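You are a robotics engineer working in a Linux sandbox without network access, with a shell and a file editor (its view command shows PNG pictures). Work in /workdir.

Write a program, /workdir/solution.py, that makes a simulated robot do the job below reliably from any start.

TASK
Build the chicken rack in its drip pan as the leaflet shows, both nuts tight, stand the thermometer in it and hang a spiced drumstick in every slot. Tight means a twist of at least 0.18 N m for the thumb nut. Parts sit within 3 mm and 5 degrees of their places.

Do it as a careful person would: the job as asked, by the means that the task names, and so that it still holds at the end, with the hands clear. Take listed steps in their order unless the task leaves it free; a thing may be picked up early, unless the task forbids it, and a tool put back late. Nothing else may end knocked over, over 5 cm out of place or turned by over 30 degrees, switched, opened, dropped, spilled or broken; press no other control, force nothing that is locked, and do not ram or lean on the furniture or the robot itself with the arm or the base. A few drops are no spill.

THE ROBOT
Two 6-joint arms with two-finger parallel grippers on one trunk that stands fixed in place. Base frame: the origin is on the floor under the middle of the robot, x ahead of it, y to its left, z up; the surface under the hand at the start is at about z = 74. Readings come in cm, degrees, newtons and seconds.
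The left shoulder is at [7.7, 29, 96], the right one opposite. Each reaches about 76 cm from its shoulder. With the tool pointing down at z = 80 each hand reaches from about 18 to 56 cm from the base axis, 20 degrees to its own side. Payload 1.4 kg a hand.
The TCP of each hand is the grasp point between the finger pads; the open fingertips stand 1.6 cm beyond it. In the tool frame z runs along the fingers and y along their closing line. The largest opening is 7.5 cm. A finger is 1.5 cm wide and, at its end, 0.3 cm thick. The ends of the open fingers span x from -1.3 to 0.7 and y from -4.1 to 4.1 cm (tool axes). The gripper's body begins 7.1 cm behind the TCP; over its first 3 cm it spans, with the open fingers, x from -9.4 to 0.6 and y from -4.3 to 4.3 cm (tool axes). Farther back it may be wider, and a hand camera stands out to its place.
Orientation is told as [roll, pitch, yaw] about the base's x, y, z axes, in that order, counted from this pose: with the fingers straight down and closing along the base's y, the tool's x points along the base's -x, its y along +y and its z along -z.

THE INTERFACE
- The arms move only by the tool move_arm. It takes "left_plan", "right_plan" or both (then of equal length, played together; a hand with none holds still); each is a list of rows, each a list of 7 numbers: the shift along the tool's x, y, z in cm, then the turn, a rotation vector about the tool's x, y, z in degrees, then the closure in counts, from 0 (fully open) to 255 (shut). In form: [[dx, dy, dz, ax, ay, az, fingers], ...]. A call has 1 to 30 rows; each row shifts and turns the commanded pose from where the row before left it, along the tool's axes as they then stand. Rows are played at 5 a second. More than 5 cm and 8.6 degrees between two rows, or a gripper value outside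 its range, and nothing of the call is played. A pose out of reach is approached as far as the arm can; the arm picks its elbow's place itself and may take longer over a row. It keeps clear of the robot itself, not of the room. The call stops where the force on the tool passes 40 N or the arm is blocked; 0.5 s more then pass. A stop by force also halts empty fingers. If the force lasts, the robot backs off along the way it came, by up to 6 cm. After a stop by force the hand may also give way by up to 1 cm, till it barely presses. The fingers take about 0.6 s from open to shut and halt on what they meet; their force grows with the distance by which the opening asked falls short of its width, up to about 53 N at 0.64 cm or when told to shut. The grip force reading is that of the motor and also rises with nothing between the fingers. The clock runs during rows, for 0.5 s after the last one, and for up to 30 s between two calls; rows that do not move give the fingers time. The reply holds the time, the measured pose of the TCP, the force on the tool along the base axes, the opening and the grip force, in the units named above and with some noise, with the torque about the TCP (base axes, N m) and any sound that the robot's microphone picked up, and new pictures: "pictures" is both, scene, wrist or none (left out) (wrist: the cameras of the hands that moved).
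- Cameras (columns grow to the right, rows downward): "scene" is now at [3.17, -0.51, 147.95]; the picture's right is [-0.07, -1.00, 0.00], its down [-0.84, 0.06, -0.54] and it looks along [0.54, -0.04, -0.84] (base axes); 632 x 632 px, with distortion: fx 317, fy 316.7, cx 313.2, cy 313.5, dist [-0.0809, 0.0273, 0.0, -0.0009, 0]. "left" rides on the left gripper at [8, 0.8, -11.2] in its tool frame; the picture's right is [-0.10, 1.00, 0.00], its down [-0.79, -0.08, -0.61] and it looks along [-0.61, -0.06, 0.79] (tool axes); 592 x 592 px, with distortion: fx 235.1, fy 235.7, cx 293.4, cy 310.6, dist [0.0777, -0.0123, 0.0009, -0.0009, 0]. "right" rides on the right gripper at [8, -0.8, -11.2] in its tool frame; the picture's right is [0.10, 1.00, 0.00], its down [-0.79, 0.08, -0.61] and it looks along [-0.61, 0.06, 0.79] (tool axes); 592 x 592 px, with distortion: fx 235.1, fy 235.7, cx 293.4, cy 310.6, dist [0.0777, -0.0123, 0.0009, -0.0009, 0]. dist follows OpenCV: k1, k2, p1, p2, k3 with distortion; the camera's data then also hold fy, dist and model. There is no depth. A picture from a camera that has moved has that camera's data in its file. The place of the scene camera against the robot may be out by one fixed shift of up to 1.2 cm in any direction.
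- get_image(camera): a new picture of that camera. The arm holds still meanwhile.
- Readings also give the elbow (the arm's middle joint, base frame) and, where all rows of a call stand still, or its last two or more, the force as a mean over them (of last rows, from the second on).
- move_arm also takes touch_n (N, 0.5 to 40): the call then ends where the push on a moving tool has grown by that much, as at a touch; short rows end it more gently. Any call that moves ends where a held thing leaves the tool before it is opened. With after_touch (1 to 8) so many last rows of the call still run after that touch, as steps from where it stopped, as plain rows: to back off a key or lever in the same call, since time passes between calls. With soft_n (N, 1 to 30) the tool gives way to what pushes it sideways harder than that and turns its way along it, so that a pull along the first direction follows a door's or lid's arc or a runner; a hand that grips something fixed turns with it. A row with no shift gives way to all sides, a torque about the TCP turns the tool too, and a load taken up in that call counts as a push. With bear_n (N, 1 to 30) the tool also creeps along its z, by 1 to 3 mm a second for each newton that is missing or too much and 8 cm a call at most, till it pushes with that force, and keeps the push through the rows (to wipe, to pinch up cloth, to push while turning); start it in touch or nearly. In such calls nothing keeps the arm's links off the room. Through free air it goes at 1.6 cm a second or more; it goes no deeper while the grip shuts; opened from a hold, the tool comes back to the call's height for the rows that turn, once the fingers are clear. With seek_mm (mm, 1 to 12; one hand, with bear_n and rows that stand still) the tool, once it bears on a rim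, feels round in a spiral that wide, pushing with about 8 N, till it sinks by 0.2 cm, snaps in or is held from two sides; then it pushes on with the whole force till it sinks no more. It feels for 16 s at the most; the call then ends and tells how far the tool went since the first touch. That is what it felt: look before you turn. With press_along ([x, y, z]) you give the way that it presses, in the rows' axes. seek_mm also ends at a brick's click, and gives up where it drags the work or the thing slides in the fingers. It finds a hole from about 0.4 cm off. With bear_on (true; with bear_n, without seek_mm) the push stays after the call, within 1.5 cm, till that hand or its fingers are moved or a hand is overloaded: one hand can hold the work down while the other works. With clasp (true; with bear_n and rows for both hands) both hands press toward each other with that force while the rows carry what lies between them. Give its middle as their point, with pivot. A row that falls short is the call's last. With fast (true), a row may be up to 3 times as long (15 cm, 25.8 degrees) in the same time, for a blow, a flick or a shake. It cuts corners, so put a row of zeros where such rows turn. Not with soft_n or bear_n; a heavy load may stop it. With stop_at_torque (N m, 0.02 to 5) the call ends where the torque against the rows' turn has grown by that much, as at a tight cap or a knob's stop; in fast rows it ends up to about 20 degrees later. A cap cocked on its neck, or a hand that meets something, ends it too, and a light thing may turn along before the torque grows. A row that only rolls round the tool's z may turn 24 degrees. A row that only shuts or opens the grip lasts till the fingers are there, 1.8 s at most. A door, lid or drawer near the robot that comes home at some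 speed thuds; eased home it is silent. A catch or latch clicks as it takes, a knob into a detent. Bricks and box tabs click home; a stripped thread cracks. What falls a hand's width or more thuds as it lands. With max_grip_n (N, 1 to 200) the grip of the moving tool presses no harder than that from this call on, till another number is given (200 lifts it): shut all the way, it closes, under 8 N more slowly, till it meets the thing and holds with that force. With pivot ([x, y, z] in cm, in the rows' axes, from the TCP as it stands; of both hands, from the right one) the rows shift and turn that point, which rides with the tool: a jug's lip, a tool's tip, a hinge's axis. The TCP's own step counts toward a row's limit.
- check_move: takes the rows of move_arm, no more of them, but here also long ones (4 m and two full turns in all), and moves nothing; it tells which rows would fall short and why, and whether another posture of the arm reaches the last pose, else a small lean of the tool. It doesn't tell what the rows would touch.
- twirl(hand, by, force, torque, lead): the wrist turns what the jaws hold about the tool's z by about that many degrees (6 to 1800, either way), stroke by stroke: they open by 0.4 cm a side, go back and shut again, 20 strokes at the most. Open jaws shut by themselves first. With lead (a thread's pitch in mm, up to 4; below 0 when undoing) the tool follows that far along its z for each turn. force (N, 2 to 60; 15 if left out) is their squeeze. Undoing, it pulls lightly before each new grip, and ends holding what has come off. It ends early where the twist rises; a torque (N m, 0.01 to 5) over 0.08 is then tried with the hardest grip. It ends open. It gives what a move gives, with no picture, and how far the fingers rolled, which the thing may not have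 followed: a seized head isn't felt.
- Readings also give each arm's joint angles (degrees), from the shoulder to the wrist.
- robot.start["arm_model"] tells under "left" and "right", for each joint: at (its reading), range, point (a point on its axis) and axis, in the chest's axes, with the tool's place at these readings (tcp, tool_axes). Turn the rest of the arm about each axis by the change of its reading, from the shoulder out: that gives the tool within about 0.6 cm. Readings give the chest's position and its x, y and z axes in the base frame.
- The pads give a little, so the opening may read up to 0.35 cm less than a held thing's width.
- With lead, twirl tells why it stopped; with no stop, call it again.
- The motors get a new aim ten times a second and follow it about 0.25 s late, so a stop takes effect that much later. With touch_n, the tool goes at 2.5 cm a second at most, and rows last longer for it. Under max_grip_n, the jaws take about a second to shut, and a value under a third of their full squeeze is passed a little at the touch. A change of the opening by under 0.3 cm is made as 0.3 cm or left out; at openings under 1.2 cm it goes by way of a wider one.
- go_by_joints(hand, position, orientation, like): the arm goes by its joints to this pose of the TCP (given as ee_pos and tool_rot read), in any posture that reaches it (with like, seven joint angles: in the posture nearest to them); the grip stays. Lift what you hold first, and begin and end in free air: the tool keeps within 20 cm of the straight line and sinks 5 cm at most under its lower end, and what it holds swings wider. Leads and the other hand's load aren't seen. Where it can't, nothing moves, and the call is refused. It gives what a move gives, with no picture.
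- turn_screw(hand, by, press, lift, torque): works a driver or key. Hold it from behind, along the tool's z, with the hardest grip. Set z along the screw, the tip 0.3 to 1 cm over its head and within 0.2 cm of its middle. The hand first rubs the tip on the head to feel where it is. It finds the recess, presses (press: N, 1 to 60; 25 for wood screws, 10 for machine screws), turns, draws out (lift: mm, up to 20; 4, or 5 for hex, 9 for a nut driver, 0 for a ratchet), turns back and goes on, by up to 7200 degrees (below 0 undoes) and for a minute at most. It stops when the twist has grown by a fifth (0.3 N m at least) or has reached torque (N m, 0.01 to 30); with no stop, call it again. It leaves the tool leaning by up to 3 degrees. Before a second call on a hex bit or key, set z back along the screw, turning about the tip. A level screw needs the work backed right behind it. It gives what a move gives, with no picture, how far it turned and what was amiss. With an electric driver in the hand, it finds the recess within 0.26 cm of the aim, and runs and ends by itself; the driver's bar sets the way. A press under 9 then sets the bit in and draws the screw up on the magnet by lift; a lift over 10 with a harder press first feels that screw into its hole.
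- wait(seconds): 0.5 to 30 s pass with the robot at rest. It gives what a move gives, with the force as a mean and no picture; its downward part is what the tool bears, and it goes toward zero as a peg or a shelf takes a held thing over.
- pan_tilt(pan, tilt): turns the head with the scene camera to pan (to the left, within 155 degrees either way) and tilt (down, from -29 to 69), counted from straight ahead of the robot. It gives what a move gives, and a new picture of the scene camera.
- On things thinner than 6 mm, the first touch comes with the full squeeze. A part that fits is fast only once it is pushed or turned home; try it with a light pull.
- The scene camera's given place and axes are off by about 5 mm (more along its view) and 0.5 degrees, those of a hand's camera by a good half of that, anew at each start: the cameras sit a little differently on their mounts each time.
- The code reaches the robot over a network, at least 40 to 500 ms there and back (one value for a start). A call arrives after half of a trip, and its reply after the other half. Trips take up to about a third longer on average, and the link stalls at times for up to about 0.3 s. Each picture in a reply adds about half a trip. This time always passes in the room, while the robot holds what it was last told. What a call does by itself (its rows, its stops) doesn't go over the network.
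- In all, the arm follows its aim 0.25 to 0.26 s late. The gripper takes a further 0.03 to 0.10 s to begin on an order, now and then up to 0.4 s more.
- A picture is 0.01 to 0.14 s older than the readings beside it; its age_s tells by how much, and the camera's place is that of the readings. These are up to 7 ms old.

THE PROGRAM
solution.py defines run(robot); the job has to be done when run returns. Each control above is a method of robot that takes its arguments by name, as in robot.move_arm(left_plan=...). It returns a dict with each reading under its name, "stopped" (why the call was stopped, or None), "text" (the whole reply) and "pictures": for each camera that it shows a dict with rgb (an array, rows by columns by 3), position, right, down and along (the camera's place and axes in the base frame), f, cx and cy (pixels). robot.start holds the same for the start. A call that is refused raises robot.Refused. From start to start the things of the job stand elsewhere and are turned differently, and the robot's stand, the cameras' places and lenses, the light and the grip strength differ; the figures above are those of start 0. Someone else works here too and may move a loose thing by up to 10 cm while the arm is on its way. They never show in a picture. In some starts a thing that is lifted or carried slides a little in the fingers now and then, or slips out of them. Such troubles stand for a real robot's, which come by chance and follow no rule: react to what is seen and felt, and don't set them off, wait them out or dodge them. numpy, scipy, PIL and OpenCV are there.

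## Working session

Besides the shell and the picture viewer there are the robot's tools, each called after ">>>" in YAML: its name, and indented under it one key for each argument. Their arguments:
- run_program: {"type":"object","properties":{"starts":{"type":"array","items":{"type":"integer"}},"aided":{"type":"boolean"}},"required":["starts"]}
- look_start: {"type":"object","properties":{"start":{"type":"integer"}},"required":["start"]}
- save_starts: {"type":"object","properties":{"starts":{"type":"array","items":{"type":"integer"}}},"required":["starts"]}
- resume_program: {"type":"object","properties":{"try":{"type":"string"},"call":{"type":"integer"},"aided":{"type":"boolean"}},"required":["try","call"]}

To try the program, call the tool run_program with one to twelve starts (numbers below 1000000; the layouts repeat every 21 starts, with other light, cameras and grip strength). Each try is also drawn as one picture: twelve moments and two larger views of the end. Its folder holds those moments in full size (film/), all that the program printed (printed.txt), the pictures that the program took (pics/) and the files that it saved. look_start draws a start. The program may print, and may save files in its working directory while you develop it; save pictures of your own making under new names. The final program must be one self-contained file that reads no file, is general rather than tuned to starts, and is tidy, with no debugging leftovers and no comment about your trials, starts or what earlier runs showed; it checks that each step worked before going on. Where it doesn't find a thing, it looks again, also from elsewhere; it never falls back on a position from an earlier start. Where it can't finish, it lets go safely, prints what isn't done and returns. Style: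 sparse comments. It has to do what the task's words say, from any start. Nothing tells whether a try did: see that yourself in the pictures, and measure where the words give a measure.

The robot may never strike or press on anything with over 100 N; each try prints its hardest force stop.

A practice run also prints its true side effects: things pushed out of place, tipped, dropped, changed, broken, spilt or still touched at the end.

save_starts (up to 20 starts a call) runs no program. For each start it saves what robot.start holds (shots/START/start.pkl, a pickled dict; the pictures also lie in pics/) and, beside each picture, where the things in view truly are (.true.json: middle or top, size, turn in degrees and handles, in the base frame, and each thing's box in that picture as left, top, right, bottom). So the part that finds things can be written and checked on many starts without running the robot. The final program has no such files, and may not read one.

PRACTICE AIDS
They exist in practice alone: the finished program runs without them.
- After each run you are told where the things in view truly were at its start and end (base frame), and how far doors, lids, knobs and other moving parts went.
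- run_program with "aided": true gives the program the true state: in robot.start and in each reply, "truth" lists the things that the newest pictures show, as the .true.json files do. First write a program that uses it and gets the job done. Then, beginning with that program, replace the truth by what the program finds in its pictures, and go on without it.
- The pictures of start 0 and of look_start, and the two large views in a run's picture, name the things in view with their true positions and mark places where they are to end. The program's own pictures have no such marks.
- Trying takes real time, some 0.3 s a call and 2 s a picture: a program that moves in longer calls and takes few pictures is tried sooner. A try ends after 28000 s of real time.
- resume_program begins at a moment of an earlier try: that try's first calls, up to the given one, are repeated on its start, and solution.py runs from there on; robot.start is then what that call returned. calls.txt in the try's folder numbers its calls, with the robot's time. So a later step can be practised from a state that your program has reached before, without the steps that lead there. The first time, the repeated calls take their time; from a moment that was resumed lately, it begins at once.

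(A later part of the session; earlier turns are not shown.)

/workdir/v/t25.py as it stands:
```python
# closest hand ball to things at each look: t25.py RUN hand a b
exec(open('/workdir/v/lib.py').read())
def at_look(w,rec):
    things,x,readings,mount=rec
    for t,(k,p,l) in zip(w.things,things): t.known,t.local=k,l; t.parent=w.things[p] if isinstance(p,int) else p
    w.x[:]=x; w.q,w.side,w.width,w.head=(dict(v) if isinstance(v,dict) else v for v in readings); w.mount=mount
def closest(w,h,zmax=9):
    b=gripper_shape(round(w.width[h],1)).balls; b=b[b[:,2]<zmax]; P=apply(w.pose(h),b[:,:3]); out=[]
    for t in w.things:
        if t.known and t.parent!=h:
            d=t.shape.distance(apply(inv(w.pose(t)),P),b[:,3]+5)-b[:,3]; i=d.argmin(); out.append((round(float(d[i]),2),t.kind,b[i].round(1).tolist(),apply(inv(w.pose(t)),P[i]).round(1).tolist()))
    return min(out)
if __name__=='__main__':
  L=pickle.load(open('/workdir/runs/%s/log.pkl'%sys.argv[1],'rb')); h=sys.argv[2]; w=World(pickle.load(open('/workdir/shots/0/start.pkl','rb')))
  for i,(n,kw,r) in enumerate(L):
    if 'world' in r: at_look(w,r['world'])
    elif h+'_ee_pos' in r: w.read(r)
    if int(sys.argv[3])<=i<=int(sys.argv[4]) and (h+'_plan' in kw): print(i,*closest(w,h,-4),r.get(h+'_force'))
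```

```bash
cd /workdir; cat src/g_find* src/c_parts* src/e_vision*
```

```text
# ---------------------------------------------------------------- finding things

# For each kind: its colour, the turn after which it looks the same, and the ways in which it can lie.
KINDS = {
    'table': (None, 0, [pose()]),
    'leaflet': ('grey', 60, [pose()]),
    'board': ('laden', 180, [pose()]),
    'drumstick': ('orange', 360, [pose(1.9 * Z, Rx(96))]),
    'pan': ('grey', 180, [pose()]),
    'rail': ('grey', 180, [pose()]),
    'brace': ('grey', 180, [pose(0.6 * Z)]),
    'upright': ('grey', 180, [pose(), pose(1.4 * Z, Ry(91.3)), pose(1.4 * Z, Ry(-91.3))]),
    'block': ('pine', 90, [pose()]),
    'thermometer': ('grey', 360, [pose(1.8 * Z, Rx(90)), pose(1.1 * Z, Rx(77)), pose(4.15 * Z, Rx(180))]),
    'nut': ('black', 0, [pose(), pose(1.8 * Z, Rx(180))]),
}
ALIKE = {'grey': ('grey', 'laden', 'orange', 'black'), 'black': ('black', 'grey'), 'orange': ('orange',),
         'laden': ('laden',), 'pine': ('laden', 'orange', 'grey')}


class Template:
    """Points on, just inside and just outside the outline of a shape in one picture."""

    def __init__(self, shape, T, view, C, count):
        self.view, self.to_camera, self.origin = view, inv(C), T[:3, 3]
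        eye = apply(inv(T), C[:3, 3])
        E = shape.outline(eye)
        total = np.cumsum(np.linalg.norm(E[:, 3:6], axis=1))
        E = E[np.searchsorted(total, (np.arange(count) + 0.5) / count * total[-1])]
        P = E[:, :3]
        across = unit(np.cross(E[:, 3:6], eye - P))
        across *= np.where((across * E[:, 6:9]).sum(1) < 0, -1, 1)[:, None]
        middles = (P + np.roll(P, count // 3, 0))[::2] / 2
        probes = np.r_[P + 0.6 * across, P - 1.0 * across, P - 0.5 * across, middles]
        on = np.split(shape.hides(eye, 3 * probes - 2 * eye), [count, 2 * count, 3 * count])
        inner = P - np.select(on[1:3], [0.5, 0.3], 0.16)[:, None] * across
        self.inner, self.outer = apply(T, np.r_[inner[~on[0]], middles[on[3]]]), apply(T, probes[:count][~on[0]])
        seen = ~shape.hides(eye, P)
        self.edges = apply(T, P[seen])
        uv, along, outward = (view.project(apply(inv(C) @ T, P + d)) for d in (0, E[:, 3:6], 0.1 * across))
        normal = unit((along - uv)[:, ::-1] * [1, -1])
        self.weights = field_weights(normal * np.sign((normal * (outward - uv)).sum(1))[:, None], E[:, 9])[seen]

    def trim(self, world, thing):
        """Drops the points that are out of sight; gives the share that is left."""
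        P = np.r_[self.inner, self.outer, self.edges]
        seen = self.view.inside(apply(self.to_camera, P))
        seen &= ~world.hidden(self.view.camera, inv(self.to_camera)[:3, 3], np.maximum(P, [-999, -999, TABLE + 0.7]), thing)
        a, b, c = np.split(seen, [len(self.inner), len(P) - len(self.edges)])
        self.inner, self.outer, self.edges, self.weights = self.inner[a], self.outer[b], self.edges[c], self.weights[c]
        return min(a.mean(), b.mean(), c.mean())

    def read(self, image, points, moves):
        """The picture's values at the points, for each move (x, y, turn) of the shape."""
        c, s = np.cos(np.radians(moves[:, 2:])), np.sin(np.radians(moves[:, 2:]))
        x, y, z = (points - self.origin).T
        P = np.stack([c * x - s * y + moves[:, :1], s * x + c * y + moves[:, 1:2], z + 0 * c], -1)
        return self.view.at(image, self.view.project(apply(self.to_camera, P + self.origin).astype(np.float32)))

    def contrast(self, image, moves):
        return self.read(image, self.inner, moves).mean(1) - self.read(image, self.outer, moves).mean(1)

    def sharpness(self, blur, moves):
        return (self.read(self.view.edge_field(blur), self.edges, moves) * self.weights).sum(2).mean(1)


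def ground(world, P):
    """The height of the table, a board or the pan's floor under each point."""
    height = np.full(len(P), TABLE)
    for t in world.all('board') + world.all('pan'):
        if t.known:
            over = t.shape.distance(apply(inv(world.pose(t)), P) * [1, 1, 0] + 0.15 * Z) < 0
            height[over] = TABLE + (BOARD if t.kind == 'board' else FLOOR)
    return height


def on_table(world, P, inset=0.0):
    table = world.one('table')
    return (abs(apply(inv(table.local), P))[:, :2] < np.array(TABLE_HALF) - inset).all(1) | (not table.known)


def spots(world, centre, radius, step):
    line = np.arange(-radius, radius + 0.1, step)
    P = np.stack(np.meshgrid(line, line, [0]), -1).reshape(-1, 3)
    P = P[np.linalg.norm(P, axis=1) <= radius] + [*centre[:2], TABLE]
    return P[on_table(world, P)]


class Finder:
    """Searches one picture for a thing that lies on the table."""

    def __init__(self, world, view, thing):
        self.world, self.view, self.thing = world.then(view), view, thing
        self.camera = self.world.camera(view.camera)[0]
        self.colour, self.period, self.rests = KINDS[thing.kind]
        self.step, self.turn = 1.0 if thing.shape.extent > 17 else 0.6, min(20, 90 / thing.shape.extent)
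        self.image = self.unexplained() if self.colour else None

    def unexplained(self):
        """The map of the thing's colour, toned down where the robot or another thing accounts for it."""
        world, view = self.world, self.view
        mask = np.zeros(view.rgb.shape[:2], np.uint8)
        bodies = [(t.shape.solids[self.colour == 'black' and t.kind == 'pan':], world.pose(t)) for t in world.things
                  if t.known and t is not self.thing and (t.kind == 'leaflet' or KINDS[t.kind][0] in ALIKE[self.colour])]
        bodies += [(gripper_shape(round(world.width[h], 1)).solids, world.pose(h)) for h in HANDS]
        for solids, T in bodies + [(STAND.solids, pose())]:
            for *_, corners in solids:
                t = np.linspace(0, 1, 9 if np.ptp(corners) > 20 else 1)[:, None, None, None]
                P = apply(inv(self.camera) @ T, (corners + t * (corners[:8, None] - corners)).reshape(-1, 3))
                P = P[P[:, 2] > 0.5 * abs(P[:, :2]).max(1)]
                if len(P):
                    hull = cv2.convexHull(view.project(P).round().astype(np.int32))
                    cv2.fillConvexPoly(mask, hull, 1)
                    cv2.polylines(mask, [hull], True, 1, 2)
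        return np.where(mask, 0.2 * view.colour(self.colour), view.colour(self.colour))

    def guesses(self, grid, fallen, by_edges):
        """Rough poses with their scores."""
        grid, found = grid[self.view.inside(apply(inv(self.camera), grid), -20)], []
        for rest in self.rests[:None if fallen else 1] if len(grid) else ():
            for yaw in np.arange(-self.period / 2, self.period / 2 + 0.1, self.turn):
                T = pose(grid.mean(0), Rz(yaw)) @ rest
                template = Template(self.thing.shape, T, self.view, self.camera, 48)
                moves = grid - grid.mean(0)
                if by_edges:
                    scores = template.sharpness(2.5, moves)
                else:
                    moves = moves[template.read(self.image, template.inner[-2:], moves).max(1) > 0.15]
                    moves = moves[template.read(self.image, template.inner[::7], moves).mean(1) > 0.3]
                    scores = template.contrast(self.image, moves) + template.sharpness(2.5, moves)
                for _ in range(12 if len(moves) else 0):
                    best = scores.argmax()
                    found.append((scores[best], shifted(T, moves[best])))
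                    scores[np.linalg.norm(moves - moves[best], axis=1) < 2] = -1
        return found


def distinct(found, count):
    picked = []
    for score, T in sorted(found, key=lambda f: -f[0]):
        if score > 0 and len(picked) < count and all(norm(gap(T, U) * np.repeat([1, 0.05], 3)) > 2 for _, U in picked):
            picked.append((score, T))
    return picked


def find(world, views, thing, centre, radius, fallen=False, count=8):
    """The likeliest poses of a thing, judged in all the pictures together, with their scores, best first."""
    finders = [Finder(world, view, thing) for view in views]
    first, found = finders[0], []
    grid = spots(world, centre, radius, first.step)
    modes = [True] if first.image is None else [False, True] if fallen and radius < 16 else [False]
    guesses = [g for f in finders for by_edges in modes for g in distinct(f.guesses(grid, fallen, by_edges), count)]
    for _, T in distinct(guesses, 3 * count):
        T = shifted(T, (ground(world, T[None, :3, 3])[0] - TABLE) * Z * bool(MASS.get(thing.kind)))
        judges = []
        for f in finders:
            template = Template(thing.shape, T, f.view, f.camera, 110)
            pixels = f.view.f[0] / norm(f.camera[:3, 3] - T[:3, 3])
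            weight = template.trim(f.world, thing) ** 2 * min(1, pixels * thing.shape.extent / 20)
            judges += [(f, template, weight, pixels)] * bool(weight > 0.03)
        best, scores = np.zeros(3), np.zeros(1)
        for scale in (0.8, 0.5, 0.25, 0.1) if judges else ():
            moves = best + world.rng.normal(size=(50, 3)) * [first.step, first.step, 0.7 * min(first.turn, first.period)] * scale
            moves[0], scores = best, 0
            for f, template, weight, pixels in judges:
                sharpness = template.sharpness(2.5 if scale * pixels > 2 else 1.2, moves)
                scores += weight * (1.4 * sharpness + 0.6 * (sharpness if f.image is None else template.contrast(f.image, moves)))
            best = moves[scores.argmax()]
        found.append((scores.max() / (sum(j[2] for j in judges) + 0.2),
                      pose(T[:3, 3] + [best[0], best[1], 0], Rz(best[2]) @ T[:3, :3])))
    return distinct(found, 3 * count)


# ---------------------------------------------------------------- the parts

SPAN = 13.4
FLOOR = 0.4
SEAT = 1.1
FOOT = 1.2
CHEEK = 2.2
SHOULDER = 14.8
STUD_TOP = 16.4
PLATE = 0.3
SLOTS = [4.6 * k for k in range(-2, 3)]
SLOT_END = 2.5
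BOARD = 0.8
TABLE_HALF = (35, 52)
KNOB = 4.95
SHANK = 2.9
DRUM_PROFILE = np.array([
    (0, 0), (.73, .12), (1.2, .45), (1.63, 1), (1.87, 1.8), (1.92, 2.8), (1.88, 4), (1.67, 5), (1.32, 6), (.99, 7),
    (.69, 8), (.62, 8.8), (.62, 9.6), (.68, 10.15), (1.02, 10.3), (1.13, 10.6), (1.05, 11), (.7, 11.35), (0, 11.5),
]) - [0, 5.75]


def mirrored(half):
    return half + [(-x, -y) for x, y in half]


def pan_shape():
    s = Shape()
    s.face(mirrored(arc(14.85, 6.85, 1.15, 0, 90) + arc(-14.85, 6.85, 1.15, 90, 180)), 2.0, 1, METAL)
    s.block(-15.8, 15.8, -7.8, 7.8, 0, FLOOR - 0.05)
    for a in (1, -1):
        s.block(a * 15.6, a * 15.9, -7.3, 7.3, 0, 2.03)
        s.block(-15.3, 15.3, a * 7.6, a * 7.9, 0, 2.03)
        for b in (1, -1):
            s.box(a * SPAN - 1.8, a * SPAN + 1.8, b * 5.08, b * 5.44, FLOOR, SEAT, DARK)
            for c in (1, -1):
                s.box(a * SPAN + c * 1.48, a * SPAN + c * 1.82, b * 1.48, b * 5.42, FLOOR, SEAT, DARK)
        s.beads((-14.9, a * 6.9, 1), (14.9, a * 6.9, 1), 16, 1)
        s.beads((a * 14.9, -5, 1), (a * 14.9, 5, 1), 6, 1)
    inside = s.distance(s.edges[:, :3] + 0.1 * s.edges[:, 6:9] - 0.1 * s.edges[:, 11:12] * Z) < 0
    by_wall = (s.edges[:, 12] == DARK) & (abs(s.edges[:, 0]) > SPAN + 1.75)
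    s.edges = s.edges[~inside & ~by_wall]
    return s


def upright_shape():
    s = Shape(0.3)
    s.plate(-1.4, 1.4, -5, 5, 0, FOOT)
    s.plate(-1.1, 1.1, -2, 2, SHOULDER - 0.4, SHOULDER)
    s.corners(rectangle(-0.5, 0.5, -1.1, 1.1), CHEEK, SHOULDER - 0.4, METAL)
    s.block(-0.5, 0.5, -1.1, 1.1, FOOT, SHOULDER - 0.4)
    s.cylinder(0.25, SHOULDER, STUD_TOP, ANY)
    s.beads((0, 0, 15.2), (0, 0, 16.1), 2, 0.3)
    for a in (1, -1):
        for b in (1, -1):
            s.plate(a * 0.5, a * 1.4, b * 0.7, b * 1.1, FOOT, CHEEK, ANY)
        s.beads((a * 0.85, -4.5, 0.6), (a * 0.85, 4.5, 0.6), 9, 0.6)
        s.beads((0, a * 0.6, 2), (0, a * 0.6, 14), 10, 0.6)
        s.beads((a * 0.8, -1.7, 14.6), (a * 0.8, 1.7, 14.6), 3, 0.3)
    return s


def brace_shape():
    s = Shape(0.3, 0.03)
    s.plate(-12.85, 12.85, -0.6, 0.6, -0.6, 0.6)
    s.beads((-12.25, 0, 0), (12.25, 0, 0), 25, 0.6)
    return s


def rail_shape():
    s = Shape(0.3)
    half = arc(14.2, 4.2, 0.8, 0, 90)
    for x in SLOTS[::-1]:
        half += [(x + 1.2, 5), (x + 0.79, 4.3)] + arc(x + 0.3, SLOT_END + 0.5, 0.49, 0, -90)
        half += arc(x - 0.3, SLOT_END + 0.5, 0.49, -90, -180) + [(x - 0.79, 4.3), (x - 1.2, 5)]
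    half += arc(-14.2, 4.2, 0.8, 90, 180)
    ends = [-15] + [x + d for x in SLOTS for d in (-0.85, 0.85)] + [15]
    for x0, x1 in zip(ends[::2], ends[1::2]):
        tooth = rectangle(x0, x1, -4.2, 4.2) + rectangle(x0 + 0.7, x1 - 0.7, -5, 5)
        s.solid([(x, y, z) for x, y in tooth for z in (0, PLATE)])
    s.block(-11, 11, -SLOT_END, SLOT_END, 0, PLATE)
    s.cylinder(1.0, PLATE, 2.0, ANY)
    for z, up in ((PLATE, 1), (0, -1)):
        s.face(mirrored(half), z, up, METAL)
        for a in (1, -1):
            s.ring(a * SPAN, 0.35, z, -1, up, METAL)
    for a in (1, -1):
        s.plate(a * 2, a * 10, -0.4, 0.4, PLATE, 1.7, ANY)
    for y in (-4.8, -2.4, 0, 2.4, 4.8):
        s.beads((-14.8, y, 0.2), (14.8, y, 0.2), 16, 0.2)
    return s


def nut_shape():
    s = Shape(0.25)
    s.cylinder(1.46, 0.72, 1.8, DARK, RIM)
    s.cylinder(0.85, 0, 0.72, ANY)
    s.ring(0, 0.32, 1.8, 1, 1, DARK)
    s.beads((0, 0, 0.6), (0, 0, 0.6), 1, 0.6)
    s.balls = np.vstack([s.balls, np.c_[0.9 * circle(8) + 1.2 * Z, np.full(8, 0.55)]])
    return s


def thermometer_shape():
    s = Shape(0.3)
    s.cylinder(1.8, 2.95, 4.15, METAL, RIM)
    s.lathe([(0.17, z) for z in np.linspace(-3.7, 2.9, 18)], METAL)
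    s.round_solid([(0.15, -4.15), (0.15, 2.95)], 6)
    s.beads((0, 0, -4), (0, 0, 2), 8, 0.17)
    s.balls = np.vstack([s.balls, np.c_[1.2 * circle(8) + 3.55 * Z, np.full(8, 0.6)]])
    return s


def drumstick_shape():
    s = Shape(rough=0.1)
    n = len(DRUM_PROFILE)
    s.lathe(np.c_[tuple(np.interp(np.arange(0, n - 0.9, 0.5), range(n), v) for v in DRUM_PROFILE.T)], ORANGE)
    for part in ([1, 3, 4, 6, 7, 10], [10, 13], [14, 15, 16, 17]):
        s.round_solid(DRUM_PROFILE[part] * [0.9 if len(part) == 2 else 0.97, 1], 8)
    for z, r in ((-3.9, 1.9), (-1.9, 1.9), (0, 1.4), (1.4, 1.0), (2.6, 0.65), (3.7, 0.62)):
        s.beads((0, 0, z), (0, 0, z), 1, r)
    s.balls = np.vstack([s.balls, np.c_[0.65 * circle(6) + 5.0 * Z, np.full(6, 0.5)]])
    return s


def board_shape():
    s = Shape(0.7, 0.04)
    s.plate(-16.75, 16.75, -7, 7, 0, BOARD, BRIGHT)
    return s


def block_shape():
    s = Shape(0.5, 0.03)
    s.face(rectangle(-2.5, 2.5, -2.5, 2.5), 0, -1, ANY, RIM)
    s.corners(rectangle(-2.5, 2.5, -2.5, 2.5), 0, 5.5, ANY)
    s.plate(-2.5, 2.5, -2.5, 2.5, 0, 5.5, BRIGHT)
    return s


def leaflet_shape():
    s = Shape(1.0, 0.06)
    up, front = Ry(-60) @ X, Ry(-60) @ Z
    a, b = np.array([0, 21, 0.45]), np.array([0, -21, 0.45])
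    s.edge(a, b, -up, front, BRIGHT, FACE)
    s.edge(a, a + 30 * up, Y, front, BRIGHT, FACE)
    s.edge(b, b + 30 * up, -Y, front, BRIGHT, FACE)
    s.solid([p + d for p in (a, b) for d in (0 * X, 30 * up, 16 * X)])
    return s


def table_shape():
    """The table top, with the counter that overhangs its far side."""
    s = Shape(1.5, 0.3)
    s.face(rectangle(-35, 35, -52, 52), 0, 1, ANY)
    s.edges = s.edges[(abs(s.edges[:, 0]) < 32) | (abs(s.edges[:, 1]) < 49)]
    s.block(-35, 35, -52, 52, -3, 0)
    s.block(9, 60, -80, 80, 38, 45)
    return s


def stand_shape():
    s = Shape()
    s.block(-15, 15.3, -40.3, 40.3, 70, 91)
    s.block(-4, 3, -4, 4, 90, 135)
    return s


SHAPES = {'pan': pan_shape(), 'upright': upright_shape(), 'brace': brace_shape(), 'rail': rail_shape(),
          'nut': nut_shape(), 'thermometer': thermometer_shape(), 'drumstick': drumstick_shape(),
          'board': board_shape(), 'block': block_shape(), 'leaflet': leaflet_shape(), 'table': table_shape()}
STAND = stand_shape()


# ---------------------------------------------------------------- pictures

def camera_pose(picture):
    u, _, vt = np.linalg.svd(np.c_[picture['right'], picture['down'], picture['along']])
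    return pose(picture['position'], u @ vt)


def ramp(v, low, high):
    return np.clip((v - low) / (high - low), 0, 1)


class View:
    def __init__(self, camera, picture):
        self.camera = camera
        self.told = camera_pose(picture)
        self.f = np.array([picture['f'], picture.get('fy', picture['f'])])
        self.centre = np.array([picture['cx'], picture['cy']])
        self.dist = np.asarray(picture.get('dist', np.zeros(5)), float)
        rgb = np.asarray(picture['rgb'], np.float32)
        self.size = np.array(rgb.shape[1::-1])
        few = rgb[::4, ::4].reshape(-1, 3)
        pale = few[few.min(1) >= np.percentile(few.min(1), 88)]
        white = np.median(pale, axis=0) + 1
        self.rgb = cv2.GaussianBlur(rgb * (white.mean() / white) * min(200 / white.mean(), 1.8), (0, 0), 0.7)
        self.maps = {}
        self.readings = None

    def project(self, P):
        """From the camera's frame to pixels."""
        k1, k2, p1, p2 = self.dist[:4]
        z = np.maximum(P[..., 2], 0.5)
        x, y = np.clip(P[..., 0] / z, -1.6, 1.6), np.clip(P[..., 1] / z, -1.6, 1.6)
        r = x * x + y * y
        g = 1 + r * (k1 + r * k2) + 2 * (p1 * y + p2 * x)
        return np.stack([x * g + p2 * r, y * g + p1 * r], -1) * self.f + self.centre

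    def slope(self, P):
        """Pixels, and how they follow each point's shift."""
        uv = self.project(P)
        return uv, np.stack([self.project(P + 1e-3 * e) - uv for e in (X, Y, Z)], -1) * 1e3

    def inside(self, P, margin=3):
        uv = self.project(P)
        return (P[..., 2] > 2) & (uv >= margin).all(-1) & (uv < self.size - 1 - margin).all(-1)

    def at(self, image, uv):
        ij = np.clip((uv + 0.5).astype(int), 0, self.size - 1)
        return image[ij[..., 1], ij[..., 0]]

    def colour(self, name):
        """How far each pixel has that colour, from 0 to 1."""
        if name not in self.maps:
            r, g, b = np.log(self.rgb + 12).transpose(2, 0, 1)
            light = self.rgb.mean(2)
            warmth = r - b
            around = cv2.GaussianBlur(np.dstack([warmth, g, np.ones_like(g)])[::4, ::4]
                                      * ((warmth > 0.3) & (r - g < 0.42))[::4, ::4, None] + np.float32([6e-4, 4e-3, 1e-3]), (0, 0), 9)
            around = cv2.resize(around[..., :2] / around[..., 2:], tuple(self.size))
            plain = ramp(warmth / around[..., 0], 0.72, 0.35)
            self.maps.update(grey=plain * ramp(light, 35, 70), black=plain * ramp(light, 140, 70),
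                             orange=ramp(r - g, 0.33, 0.45) * ramp(self.rgb[..., 0], 85, 130),
                             pine=(1 - plain) * ramp(g - around[..., 1], 0.05, 0.25) * ramp(r - g, 0.46, 0.38))
            self.maps['laden'] = np.maximum(ramp(self.rgb[..., 0], 90, 135), self.maps['orange'])
        return self.maps[name]

    def edge_field(self, blur):
        """Per pixel: the doubled direction of edges, and the ways in which light and redness grow."""
        if 'edges' not in self.maps:
            def soft(image, floor):
                g = np.dstack([cv2.Sobel(image, -1, 1, 0), cv2.Sobel(image, -1, 0, 1)]) / 8
                size = np.hypot(g[..., 0], g[..., 1])
                return g / (cv2.dilate(size, np.ones((3, 3))) + floor)[..., None]
            logs = np.log(self.rgb + 20)
            light = soft(logs @ np.float32([0.2, 0.3, 0.5]), 0.06)
            red = soft(cv2.GaussianBlur(logs[..., 0] - logs[..., 1], (0, 0), 0.8), 0.04)
            x, y = light[..., 0], light[..., 1]
            self.maps['edges'] = np.dstack([x * x - y * y, 2 * x * y, light * np.hypot(x, y)[..., None], red])
        if blur not in self.maps:
            self.maps[blur] = cv2.GaussianBlur(self.maps['edges'], (0, 0), blur) * max(1.0, 0.9 * blur)
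        return self.maps[blur]

    def find_edges(self, uv, normal, look, reach):
        """The likeliest edge along each outward normal: its offset in pixels, and how clear it is."""
        far = math.ceil(reach.max()) + 1.5
        s = np.arange(-far, far + 0.1, 0.5)
        line = uv[:, None] + s[:, None] * normal[:, None]
        along = (normal[:, ::-1] * [1.3, -1.3])[:, None]
        profile = sum(cv2.remap(self.rgb, (line + k * along).astype(np.float32), None, cv2.INTER_LINEAR,
                                borderMode=cv2.BORDER_REPLICATE) for k in (-1, 0, 1)) / 3
        step = profile[:, 2:] - profile[:, :-2]
        logs = np.log(profile + 12)
        ratio = logs[:, 2:] - logs[:, :-2]
        size, level = np.linalg.norm(step, axis=2) / 1.73, profile[:, 1:-1].mean(2)
        lighter, look, s = step.sum(2) > 0, look[:, None], s[2:-2]
        suits = np.select([look == DARK, look == BRIGHT, look == ORANGE, look == METAL],
                          [lighter * (0.15 + 0.85 * ramp(level - 2 * size, 110, 50)), ~lighter,
                           ramp(ratio[..., 1] - ratio[..., 0], 0.005, 0.04),
                           0.25 + 0.75 * ramp(ratio[..., 0] - ratio[..., 2], -0.03, 0.03)], 1.0)
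        clear = (suits * size / (level + 60))[:, 1:-1] / 0.03
        peak = (size[:, 1:-1] >= size[:, 2:]) & (size[:, 1:-1] > size[:, :-2]) & (abs(s) <= reach[:, None])
        score = peak * clear ** 2 / (1 + clear) ** 1.5 * np.exp(-(s / reach[:, None]) ** 2)
        i, rows = score.argmax(1), np.arange(len(uv))
        a, b, c = size[rows, i], size[rows, i + 1], size[rows, i + 2]
        offset = s[i] + 0.25 * np.clip((a - c) / (a - 2 * b + c - 1e-6), -1, 1)
        return offset, peak[rows, i] * ramp(clear[rows, i], 0.25, 1.2)


def field_weights(normal, look):
    """What to multiply the edge field with, for edges of that look and outward normal."""
    x, y = normal.T
    light = np.select([look == DARK, look == BRIGHT, look == METAL], [0.7, -0.7, -0.3])[:, None]
    red = -1.0 * (look == ORANGE)[:, None]
    return np.c_[np.c_[x * x - y * y, 2 * x * y] * (1 - abs(light) - abs(red)), normal * light, normal * red]
```

```bash
cd /workdir; cat src/d_arm*; cat v/fake.py; cat v/lib.py | head -60; cat v/sum.py
```

```text
# ---------------------------------------------------------------- the arms

UPPER, FORE, WRIST, BEND = 26.4, 25.22, 7.4, 13.77
TCP = np.array([4.4, 0, 16.65])
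LIMITS = np.array([(-110, 110), (-45, 110), (24, 149), (-85, 85), (10, 170), (-115, 115)], float)
OPEN = 7.5
TIP = 1.6


def shoulder(hand):
    return np.array([6, 30 * SIDE[hand], 96.0])


def chain(hand, q):
    """The tool's pose, and a point on each joint's axis with its direction, for one posture or many."""
    s, (q1, q2, q3, q4, q5, q6) = SIDE[hand], np.moveaxis(q, -1, 0)
    A = Rz(-s * q1)
    B = A @ Ry(q2 + q3 + q4 - 180)
    R = B @ Rx(s * (q5 - 90)) @ Rz(s * q6) @ DOWN
    p1 = shoulder(hand) + 0 * A[..., 0]
    p2 = p1 + 2 * A[..., 0]
    p3 = p2 + UPPER * (A @ Ry(q2))[..., 2]
    p4 = p3 + FORE * (A @ Ry(q2 + q3 - BEND))[..., 2]
    p5 = p4 - WRIST * B[..., 2]
    T = np.zeros(R.shape[:-2] + (4, 4))
    T[..., :3, :3], T[..., :3, 3], T[..., 3, 3] = R, p5 + R @ TCP, 1
    axes = [-s * A[..., 2], A[..., 1], A[..., 1], A[..., 1], s * B[..., 0], -s * R[..., 2]]
    return T, np.stack([p1, p2, p3, p4, p5, p5], -2), np.stack(axes, -2)


def forward(hand, q):
    return chain(hand, q)[0]


def inverse(hand, T):
    """The joint angles for one pose or many; beyond reach the elbow comes out straight."""
    s = SIDE[hand]
    x, y, z = np.moveaxis(T[..., :3, 3] - T[..., :3, :3] @ TCP - shoulder(hand), -1, 0)
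    swing = np.arctan2(y, x)
    M = Rz(-np.degrees(swing)) @ T[..., :3, :3] @ DOWN
    a = np.arctan2(M[..., 0, 2], M[..., 2, 2])
    r, z = np.hypot(x, y) - 2 + WRIST * np.sin(a), z + WRIST * np.cos(a)
    elbow = np.arccos(np.clip((r * r + z * z - UPPER ** 2 - FORE ** 2) / (2 * UPPER * FORE), -1, 1))
    lean = np.arctan2(r, z) - np.arctan2(FORE * np.sin(elbow), UPPER + FORE * np.cos(elbow))
    q = [-s * swing, lean, elbow, a - lean - elbow, -s * np.arcsin(np.clip(M[..., 1, 2], -1, 1)),
         s * np.arctan2(M[..., 1, 0], M[..., 1, 1])]
    return np.degrees(np.stack(q, -1)) + [0, 0, BEND, 180 - BEND, 90, 0]


def spare(q):
    return np.minimum(q - LIMITS[:, 0], LIMITS[:, 1] - q)


def jacobian(hand, q, point):
    """Shift of a point on the tool and turn of the tool, in base axes, for a degree of each joint."""
    _, points, axes = chain(hand, q)
    return np.r_[np.radians(np.cross(axes, point - points)).T, axes.T]


def weight_torque(hand, q):
    """What the arm's own weight does to each joint, in N m."""
    T, points, axes = chain(hand, q)
    masses = [(1, 1.4, (points[1] + points[2]) / 2), (2, 0.9, (points[2] + points[3]) / 2), (3, 0.45, points[4]),
              (4, 0.4, points[4]), (5, 0.6, apply(T, [-4.3, 0, -9]))]
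    torque = np.zeros(6)
    for last, mass, at in masses:
        arm = at - points[:last + 1]
        torque[:last + 1] += 0.0981 * mass * (arm[:, 0] * axes[:last + 1, 1] - arm[:, 1] * axes[:last + 1, 0])
    return torque


def force_torque(hand, q, force, point):
    """What a force on a point of the tool does to each joint."""
    return 0.573 * force @ jacobian(hand, q, apply(forward(hand, q), point))[:3]


@functools.lru_cache(maxsize=None)
def gripper_shape(width):
    s = Shape(0.25)
    for a in (1, -1):
        def at(x, y, z):
            return np.array([x, a * (y + width / 2), z])
        s.edge(at(0.567, 0.277, TIP), at(0.615, 0.736, -1.12), a * Y, X, DARK, FACE)
        s.edge(at(0.615, 0.736, -1.12), at(0.648, 2.32, -5), a * Y, X, DARK, FACE)
        s.edge(at(-0.6, -0.03, TIP), at(-5.23, 0.22, -3.72), -a * Y, X, DARK, FACE)
        s.edge(at(0.567, -0.03, TIP), at(0.567, 0.277, TIP), Z, X, DARK, FACE)
        s.solid([at(x, y, TIP) for x in (-0.6, 0.57) for y in (0, 0.28)]
                + [at(x, y, -6) for x in (-7.4, 0.65) for y in (0.3, 2.8)])
        for x, y, z, r in [(0.35, 0.15, 1.35, 0.25), (-0.45, 0.15, 1.35, 0.25), (0.3, 0.25, 0.5, 0.3),
                           (-1.2, 0.25, 0.5, 0.3), (0.25, 0.35, -0.5, 0.35), (-2, 0.35, -0.5, 0.4),
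                           (0.1, 0.6, -1.7, 0.5), (-3, 0.6, -1.8, 0.55), (-1.4, 0.6, -1.8, 0.55),
                           (-0.2, 1, -3.2, 0.8), (-4, 1, -3.3, 0.9), (-0.6, 1.5, -5.2, 1.3), (-3, 1.5, -5.2, 1.3),
                           (-5.6, 1.5, -5.2, 1.3), (-8, 1.4, -6.8, 1.4)]:
            s.beads(at(x, y, z), at(x, y, z), 1, r - 0.35 * (z > -2))
    half = max(4.3, width / 2 + 2.8)
    s.block(-9.4, 0.65, -half, half, -7.2, -5.4)
    s.block(-9.4, 0.4, -4.5, 4.5, -8.7, -7.1)
    s.solid([p + [-4.4, 0, z] for p in 3.1 * circle(10) for z in (-8.5, -20)])
    for x in (-1, -4.4, -7.8):
        s.beads((x, -3, -7.3), (x, 3, -7.3), 3, 1.7)
    s.beads((-4.4, 0, -11), (-4.4, 0, -17), 3, 3.3)
    s.beads((0, 0, -12.1), (6, 0, -12.1), 4, 1.1)
    s.beads((8.7, 0, -12.1), (8.7, 0, -12.1), 1, 2.2)
    return s


ARM_RADII = np.array([4, 4, 4, 4.5, 6.5, 7.5, 6.5, 5.5, 4.5, 4.3, 4, 3.5])


def arm_balls(hand, points, axes):
    t = np.array([[0.2], [0.4], [0.6], [0.8], [1.0]])
    _, top, elbow, wrist, fork, _ = np.split(points, 6, -2)
    out = SIDE[hand] * axes[..., 4:5, :]
    return np.concatenate([top + t * (elbow - top), elbow + t * (wrist - elbow), fork + 5.5 * out,
                           (wrist + fork) / 2 + 3 * out], -2)

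# kinematic stand-in for the robot, to catch coding errors
import sys,pickle,importlib.util,numpy as np,time,glob
from scipy.spatial.transform import Rotation as Rot
import os; os.makedirs('/tmp/fake',exist_ok=True); os.chdir('/tmp/fake')
sp=importlib.util.spec_from_file_location('s','/workdir/solution.py'); S=importlib.util.module_from_spec(sp); sys.modules['s']=S; sp.loader.exec_module(S)
class Fake:
    class Refused(Exception): pass
    def __init__(s,start):
        s.start=start; s.r=dict(start); w=S.World(start); s.T=dict(w.told); s.C=dict(w.told); s.mount=w.mount; s.n=0; s.rows=0; s.k=0; s.r['time']=0
    def move_arm(s,**kw):
        s.n+=1; stop=None
        for h in S.HANDS:
            for row in kw.get(h+'_plan',[]):
                assert max(S.norm(row[:3])/5,S.norm(row[3:6])/8.6)<=(3 if kw.get('fast') else 1); s.rows+=1
                s.C[h]=s.C[h]@S.twist(np.array(row[:6])); s.T[h]=s.C[h]; s.r[h+'_width']=7.5*(1-row[6]/255) if row[6]<255 else S.HOP.grip.width if hasattr(S,'HOP') else 2.7
            T=s.T[h]; s.r[h+'_ee_pos']=T[:3,3]; s.r[h+'_tool_rot']=Rot.from_matrix(T[:3,:3]@S.DOWN).as_euler('xyz',degrees=True); s.r[h+'_joint angles']=np.insert(S.inverse(h,T),2,0)
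        for h in S.HANDS: s.r[h+'_ft_torque']=[0,0,max(0,S.JOB.turned-2150)*.01 if hasattr(S,'JOB') else 0]
        if np.random.rand()<BAD: stop='random stop'
        s.r['time']=round(s.n*.8+s.rows*.2)
        return {**s.r,'pictures':{},'stopped':stop,'text':'time'}
    def go_by_joints(s,**k): return {**s.r,'pictures':{},'stopped':None,'text':'time'}
    def pan_tilt(s,**k): return s.get_image('scene')
    def get_image(s,camera):
        p=dict(s.start['pictures'][camera])
        if camera!='scene': C=s.T[camera]@s.mount[camera]; p.update(position=C[:3,3],right=C[:3,0],down=C[:3,1],along=C[:3,2])
        return {'pictures':{camera:p}}
if __name__=='__main__':
    BAD=float(sys.argv[2]) if len(sys.argv)>2 else 0
    f=Fake(pickle.load(open('/workdir/shots/%s/start.pkl'%sys.argv[1],'rb'))); t=time.time()
    S.World.match=S.World.see=lambda w,v,*a,**k:{t:1. for t in w.things}
    take=S.Carrier.take; fo=S.Arm.follow; S.force_torque=lambda *a:np.zeros(6)
    def fo2(a,*x,**k): a.drag[:]=0; fo(a,*x,**k)
    S.Arm.follow=fo2
    def take2(s,hop,*a,**k): S.HOP=hop; S.JOB=s; return take(s,hop,*a,**k)
    S.Carrier.take=take2
    D=pickle.load(open(sorted(glob.glob(f'/workdir/runs/026_start{sys.argv[1]}/ck*.pkl'))[0],'rb'))['things']
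    S.find=lambda w,V,thing,*a,**k:[(1,w.pose(thing))] if a[2:] else [(1,d['local']) for d in D if d['kind']==thing.kind]
    S.run(f); print(f.n,f.rows,time.time()-t)
import glob,pickle,json,sys,time,os
for f in sorted(glob.glob('/workdir/src/[a-z]_*.py')): exec(compile(open(f).read(),f,'exec'))
np.set_printoptions(precision=2,suppress=True,linewidth=190)
KIND={'drip pan':'pan','rack upright':'upright','cross brace':'brace','slotted rail':'rail','oven thermometer':'thermometer','spiced drumstick':'drumstick','thumb nut':'nut'}
MID={'pan':1,'upright':8.2,'brace':0,'rail':1,'thermometer':0,'drumstick':0,'nut':.9}
def true_pose(t):
    k=KIND[t['name']]
    R=Rz(t['yaw'])@Rx(t['tilt']) if k in('drumstick','thermometer') else Rz(t['yaw']+90)
    return k,pose(np.array(t['centre'])-R[:,2]*MID[k],R)
def overlay(w,view,size=600,box=None,skip=()):
    ms=w.matches(view,skip); im=np.clip(view.rgb[...,::-1],0,255).astype(np.uint8)
    c,h=(view.size/2,view.size[0]/2) if box is None else (np.array(box[:2]),box[2])
    k=size/(2*h); M=np.array([[k,0,size/2-k*c[0]],[0,k,size/2-k*c[1]]]); im=cv2.warpAffine(im,M,(size,size),flags=cv2.INTER_CUBIC)
    for m in ms:
        m.linearise(view,np.zeros(6)); m.measure(view,np.full(len(m.points),2.))
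        for p,g in zip(m.uv,m.good): cv2.circle(im,tuple(((M[:,:2]@p+M[:,2])*8).round().astype(int).tolist()),6,(0,255,0) if g else (255,0,255),-1,cv2.LINE_AA,3)
    return im if view.camera=='scene' else im[::-1,::-1].copy()
def sheet(ims,cols,out='/workdir/v/a.png'):
    H=max(i.shape[0] for i in ims);W=max(i.shape[1] for i in ims)
    ims=[cv2.copyMakeBorder(i,0,H-i.shape[0],0,W-i.shape[1],0) for i in ims]
    while len(ims)%cols: ims.append(ims[0]*0)
    cv2.imwrite(out,np.vstack([np.hstack(ims[i:i+cols]) for i in range(0,len(ims),cols)]))
def load_pic(f):
    j=json.load(open(f[:-4]+'.json')); j['rgb']=cv2.imread(f)[...,::-1]; return j
def load_log(d,want=lambda n:True):
    L=pickle.load(open('/workdir/runs/%s/log.pkl'%d,'rb'))
    F=sorted(glob.glob('/workdir/runs/%s/pics/*.png'%d),key=lambda f:int(os.path.basename(f).split('_')[0]))
    N=[(p['rgb'],c) for n,kw,r in L[1:] for c,p in (r.get('pictures') or {}).items()]
    F=F[-len(N):] if len(F)-3>=len(N) else F[3:]
    M={k:f for k,f in zip(N,F)}; assert all(k[1] in f for k,f in M.items())
    for n,kw,r in L:
        if r.get('pictures'): r={**r,'pictures':{c:{**p,'rgb':p['rgb'] and want(p['rgb']) and cv2.imread(M[p['rgb'],c])[...,::-1],'n':p['rgb']} for c,p in r['pictures'].items()}}
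        yield n,kw,r
def layout(s):
    d=pickle.load(open(f'/workdir/shots/{s}/start.pkl','rb')); w=World(d)
    for t,T in zip(w.things,pickle.load(open(f'/workdir/v/w{s//10}.pkl','rb'))[s]):
        if T is not None: w.put(t,T,lying(.1,.3))
    class R: start=d
    return w,{h:Arm(R,w,h) for h in HANDS}
def surveyed(s):
    d=pickle.load(open(sorted(glob.glob(f'/workdir/runs/02[67]_start{s}/ck*.pkl'))[0],'rb'))
    class R: start=pickle.load(open('/workdir/shots/0/start.pkl','rb'))
    j=Job(R) if 'Job' in globals() else Carrier(R); w=j.world; vars(w).update(d['w'])
    for t,v in zip(w.things,d['things']): vars(t).update(v)
    b=w.one('block'); 
    if s==4: w.put(b,pose((45,-46,74)),lying(.1,.1))
    if s==0:
        for t,p in zip(w.all('nut'),((32,-38,74),(43,-47,74))): w.put(t,pose(p),lying(.1,.1))
    if s==2: w.put(w.one('table'),pose((52.5,-2.5,74)),lying(.1,.1))
    if j.pan.local[0,0]<0: w.respin(j.pan,pose(R=Rz(180)))
    return j,w
# compact per-step summary of dbg.txt
import sys,re,glob
for d in sys.argv[1:]:
  for f in sorted(glob.glob('/workdir/runs/%s/dbg.txt'%d),key=lambda f:int(re.findall(r'start(\d+)',f)[0])):
    print('\n==',f.split('/')[-2],end='')
    for l in open(f):
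        w=l.split()
        if len(w)<2: continue
        v=[float(x) for x in re.findall(r'-?\d+\.\d*',l)]
        if w[1]=='STEP': print('\n ' if 'drum' not in l or ' 1 ' in l or ' 6 ' in l else ' |',w[0],' '.join(w[2:-2]).replace('the ','').replace('drumstick ','d')+':',end='')
        elif w[1]=='DETOUR': print(' DETOUR',end='')
        elif w[1]=='over': print(' o',end='')
        elif w[1]=='stir': print('s',end='')
        elif w[1]=='seen': print(' S%.1f'%v[2],end='')
        elif w[1] in('left','hung'): print(' L%.2f'%max(map(abs,v if w[1]=='left' else v[:3])),end='')
        elif w[1] in('TIGHT',): print(' '+' '.join(w[1:]),end='')
        elif w[1]=='TROUBLE': print(' !!%s %s'%(w[0],re.sub(r'stopped in row|; the commanded pose is now the measured one','',' '.join(w[2:]).split('[')[0])),end='')
        elif 'heard' in l: print(' HEARD@%s %s'%(w[0],re.findall(r"heard: ([^']*)",l)[0]),end='')
        elif w[1]=='END': print('\n END',w[0],l.count("'")//2,'open, sim %.0f wall %.0f'%tuple(v[-2:]),end='')
        elif 'Error' in l: print('\n',l,end='')
print()
```

```bash
cd /workdir; mkdir -p old/r29; cp src/* old/r29/; grep -h "TEXT" runs/02[79]_*/dbg.txt | sed 's/^ *[0-9]* TEXT //; s/[0-9]\+\(\.[0-9]*\)\?/N/g' | cut -c1-260 | sort | uniq -c | sort -rn | head -20; cat v/t21.py | head -30; grep -n "def at_look" -A14 v/t25.py
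```

```text
    367 False ['stops so far: N']
     30 stopped in row N (right hand): the torque grew by the amount asked; the commanded pose is now the measured one ['stopped in row N (right hand): the torque grew by the amount asked; the commanded pose is now the measured one']
     13 stopped in row N (right hand): the held thing left the tool; the commanded pose is now the measured one ['stopped in row N (right hand): the held thing left the tool; the commanded pose is now the measured one']
      6 out of reach ['right hand out of reach, approached as far as the arm can: row N (row N: joint N at its end (N is at the shoulder); short by N cm and N degrees)']
      4 out of reach ["right hand out of reach, approached as far as the arm can: row N (row N: the arm would meet the robot's body; short by N cm and N degrees)"]
      3 stopped in row N (left hand): the held thing left the tool; the commanded pose is now the measured one ['stopped in row N (left hand): the held thing left the tool; the commanded pose is now the measured one']
      3 False ['heard: thud']
      1 stopped in row N (right hand): the held thing left the tool; the commanded pose is now the measured one ['stops so far: N', 'stopped in row N (right hand): the held thing left the tool; the commanded pose is now the measured one']
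      1 stopped in row N (right hand): the arm was blocked (hand on something outside); the commanded pose is now the measured one ['stops so far: N', 'stopped in row N (right hand): the arm was blocked (hand on something outside); the commanded pose is now the measur
      1 stopped in row N (left hand): the arm was blocked; the commanded pose is now the measured one ['stops so far: N', 'stopped in row N (left hand): the arm was blocked; the commanded pose is now the measured one']
      1 False ['the right forearm leant on something, up to N N']
exec(open('/workdir/v/lib.py').read())
w=World(pickle.load(open('/workdir/shots/0/start.pkl','rb')))
for f in sorted(sum((glob.glob('/workdir/runs/%s/log.pkl'%a) for a in sys.argv[1:]),[])):
    L=pickle.load(open(f,'rb')); prev={}; out=[]
    for i,(n,kw,r) in enumerate(L):
        if 'world' not in r: continue
        things,w.x,rd=r['world'][:3]; w.q,w.side,w.width,w.head=rd
        for t,(k,par,loc) in zip(w.things,things):
            if par in HANDS:
                if t in prev:
                    p=apply(inv(prev[t]),PAD); d=gap(prev[t],loc,p); R=w.pose(par)[:3,:3]
                    if norm(d[:3])>.22 and norm(d[3:])<60: out.append('%d %s %s %.0f'%(i,t.kind[:4],R@d[:3],norm(d[3:])))
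                prev[t]=loc
            else: prev.pop(t,0)
    print(f.split('/')[-2],' | '.join(out[:9]))
3:def at_look(w,rec):
4-    things,x,readings,mount=rec
5-    for t,(k,p,l) in zip(w.things,things): t.known,t.local=k,l; t.parent=w.things[p] if isinstance(p,int) else p
6-    w.x[:]=x; w.q,w.side,w.width,w.head=(dict(v) if isinstance(v,dict) else v for v in readings); w.mount=mount
7-def closest(w,h,zmax=9):
8-    b=gripper_shape(round(w.width[h],1)).balls; b=b[b[:,2]<zmax]; P=apply(w.pose(h),b[:,:3]); out=[]
9-    for t in w.things:
10-        if t.known and t.parent!=h:
11-            d=t.shape.distance(apply(inv(w.pose(t)),P),b[:,3]+5)-b[:,3]; i=d.argmin(); out.append((round(float(d[i]),2),t.kind,b[i].round(1).tolist(),apply(inv(w.pose(t)),P[i]).round(1).tolist()))
12-    return min(out)
13-if __name__=='__main__':
14-  L=pickle.load(open('/workdir/runs/%s/log.pkl'%sys.argv[1],'rb')); h=sys.argv[2]; w=World(pickle.load(open('/workdir/shots/0/start.pkl','rb')))
15-  for i,(n,kw,r) in enumerate(L):
16-    if 'world' in r: at_look(w,r['world'])
17-    elif h+'_ee_pos' in r: w.read(r)
```

```bash
cd /workdir; grep -E "out of reach|leant|blocked" runs/02[79]_*/dbg.txt | grep TEXT | sed 's/approached as far as the arm can//; s/runs.//; s/.dbg.txt//' | cut -c1-200; grep -E "TROUBLE" runs/029_*/dbg.txt | sed 's/runs.029_//; s/.dbg.txt//; s/; the commanded pose is now the measured one//; s/TROUBLE//' | cut -c1-170
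```

```text
027_start12: 378 TEXT stopped in row 4 (left hand): the arm was blocked; the commanded pose is now the measured one ['stops so far: 1', 'stopped in row 4 (left hand): the arm was blocked; the commande
027_start13: 358 TEXT out of reach ['right hand out of reach, : row 1 (row 1: joint 6 at its end (1 is at the shoulder); short by 0.5 cm and 6.0 degrees)']
027_start16: 311 TEXT out of reach ['right hand out of reach, : row 1 (row 1: joint 6 at its end (1 is at the shoulder); short by 1.0 cm and 4.0 degrees)']
027_start16: 337 TEXT out of reach ['right hand out of reach, : row 1 (row 1: joint 6 at its end (1 is at the shoulder); short by 0.5 cm and 1.0 degrees)']
027_start17: 454 TEXT out of reach ['right hand out of reach, : row 1 (row 1: joint 6 at its end (1 is at the shoulder); short by 0.2 cm and 3.0 degrees)']
027_start17: 504 TEXT out of reach ['right hand out of reach, : row 5 (row 5: joint 6 at its end (1 is at the shoulder); short by 0.4 cm and 1.0 degrees)']
027_start19: 493 TEXT out of reach ['right hand out of reach, : row 1 (row 1: joint 6 at its end (1 is at the shoulder); short by 0.7 cm and 3.0 degrees)']
029_start14: 445 TEXT False ['the right forearm leant on something, up to 6 N']
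029_start2: 522 TEXT stopped in row 13 (right hand): the arm was blocked (hand on something outside); the commanded pose is now the measured one ['stops so far: 1', 'stopped in row 13 (right hand): th
029_start4: 359 TEXT out of reach ["right hand out of reach, : row 4 (row 4: the arm would meet the robot's body; short by 0.3 cm and 0.0 degrees)"]
029_start4: 990 TEXT out of reach ["right hand out of reach, : row 2 (row 2: the arm would meet the robot's body; short by 0.3 cm and 0.0 degrees)"]
029_start4: 994 TEXT out of reach ["right hand out of reach, : row 4 (row 4: the arm would meet the robot's body; short by 0.3 cm and 0.0 degrees)"]
029_start4: 999 TEXT out of reach ["right hand out of reach, : row 3 (row 3: the arm would meet the robot's body; short by 0.6 cm and 0.0 degrees)"]
start1: 403  the fingers missed the nut ['fit_nut2244', 'tighten2306']
start1: 454  the fingers missed the nut ['fit_nut2232', 'bring1966', 'take1910']
start1: 524  the nut cannot be found ['recover2012', 'seek1795']
start1: 578  the nut cannot be found ['fit_nut2232', 'bring1965', 'candidates1953', 'seek1795']
start1: 628  the nut cannot be found ['fit_nut2232', 'bring1965', 'candidates1953', 'seek1795']
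start10: 343  that is beyond the reach of the right arm ['fit_nut2244', 'tighten2314', 'glide1476']
start10: 820  that is beyond the reach of the right arm ['hang_drumstick2340', 'bring1966', 'take1900', 'glide1476']
start10: 906  that is beyond the reach of the right arm ['hang_drumstick2340', 'bring1967', 'glide1476']
start11: 503  the fingers missed the nut ['fit_nut2244', 'tighten2306']
start11: 532  there is no grip on the nut ['fit_nut2232', 'bring1965', 'plan1872']
start11: 532  there is no grip on the nut ['fit_nut2232', 'bring1965', 'plan1872']
start11: 532  there is no grip on the nut ['fit_nut2232', 'bring1965', 'plan1872']
start14: 443  the fingers missed the nut ['fit_nut2244', 'tighten2306']
start14: 524  the nut cannot be found ['recover2012', 'seek1795']
start14: 580  the nut cannot be found ['fit_nut2232', 'bring1965', 'candidates1953', 'seek1795']
start14: 647  the nut cannot be found ['fit_nut2232', 'bring1965', 'candidates1953', 'seek1795']
start14: 696  the nut cannot be found ['fit_nut2232', 'bring1965', 'candidates1953', 'seek1795']
start19: 184  the brace does not sit right ['fit_brace2189', 'leave2120']
start19: 497  the fingers missed the nut ['fit_nut2244', 'tighten2306']
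start19: 581  the nut cannot be found ['recover2012', 'seek1795']
start19: 638  the nut cannot be found ['fit_nut2232', 'bring1965', 'candidates1953', 'seek1795']
start19: 699  the nut cannot be found ['fit_nut2232', 'bring1965', 'candidates1953', 'seek1795']
start19: 763  the nut cannot be found ['fit_nut2232', 'bring1965', 'candidates1953', 'seek1795']
start2: 522  stopped in row 13 (right hand): the arm was blocked (hand on something outside) ['fit_nut2244', 'tighten2296', 'swing2267', 'follow1457', 'play1418']
start2: 522  that is beyond the reach of the right arm ['recover2004', 'withdraw1991', 'glide1476']
start2: 522  that is beyond the reach of the right arm ['recover2004', 'withdraw1991', 'glide1476']
start2: 528  the pan is not where it was ['fit_nut2244', 'tighten2292', 'confirm1678']
start2: 606  stopped in row 8 (right hand): the held thing left the tool ['fit_thermometer2325', 'bring1967', 'glide1477', 'follow1457', 'play1418']
start2: 780  the drumstick did not go into its slot ['hang_drumstick2349']
start2: 965  that is beyond the reach of the right arm ['hang_drumstick2340', 'bring1970', 'set_down1932', 'glide1476']
start4: 359  out of reach ['fit_nut2232', 'bring1967', 'glide1477', 'follow1457', 'play1418']
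start4: 639  the thermometer is not where it was ['fit_thermometer2325', 'bring1966', 'take1899', 'confirm1678']
start4: 819  the drumstick does not hang right ['hang_drumstick2357']
start4: 868  the drumstick did not go into its slot ['hang_drumstick2349']
start4: 878  the drumstick did not go into its slot ['hang_drumstick2349']
start4: 971  the drumstick is not where it was ['hang_drumstick2340', 'bring1966', 'take1899', 'confirm1678']
start4: 990  out of reach ['hang_drumstick2340', 'bring1966', 'take1900', 'glide1477', 'follow1457', 'play1418']
start4: 994  out of reach ['hang_drumstick2340', 'bring1966', 'take1898', 'travel1466', 'follow1457', 'play1418']
start4: 999  out of reach ['hang_drumstick2340', 'bring1966', 'take1900', 'glide1477', 'follow1457', 'play1418']
start5: 155  stopped in row 9 (left hand): the held thing left the tool ['fit_brace2187', 'glide1477', 'follow1457', 'play1418']
start5: 170  the brace is not where it was ['fit_brace2172', 'bring1962', 'discard1945', 'set_down1936', 'confirm1678']
start5: 217  there is no grip on the brace ['fit_brace2172', 'bring1965', 'plan1872']
start5: 217  there is no grip on the brace ['fit_brace2172', 'bring1965', 'plan1872']
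```

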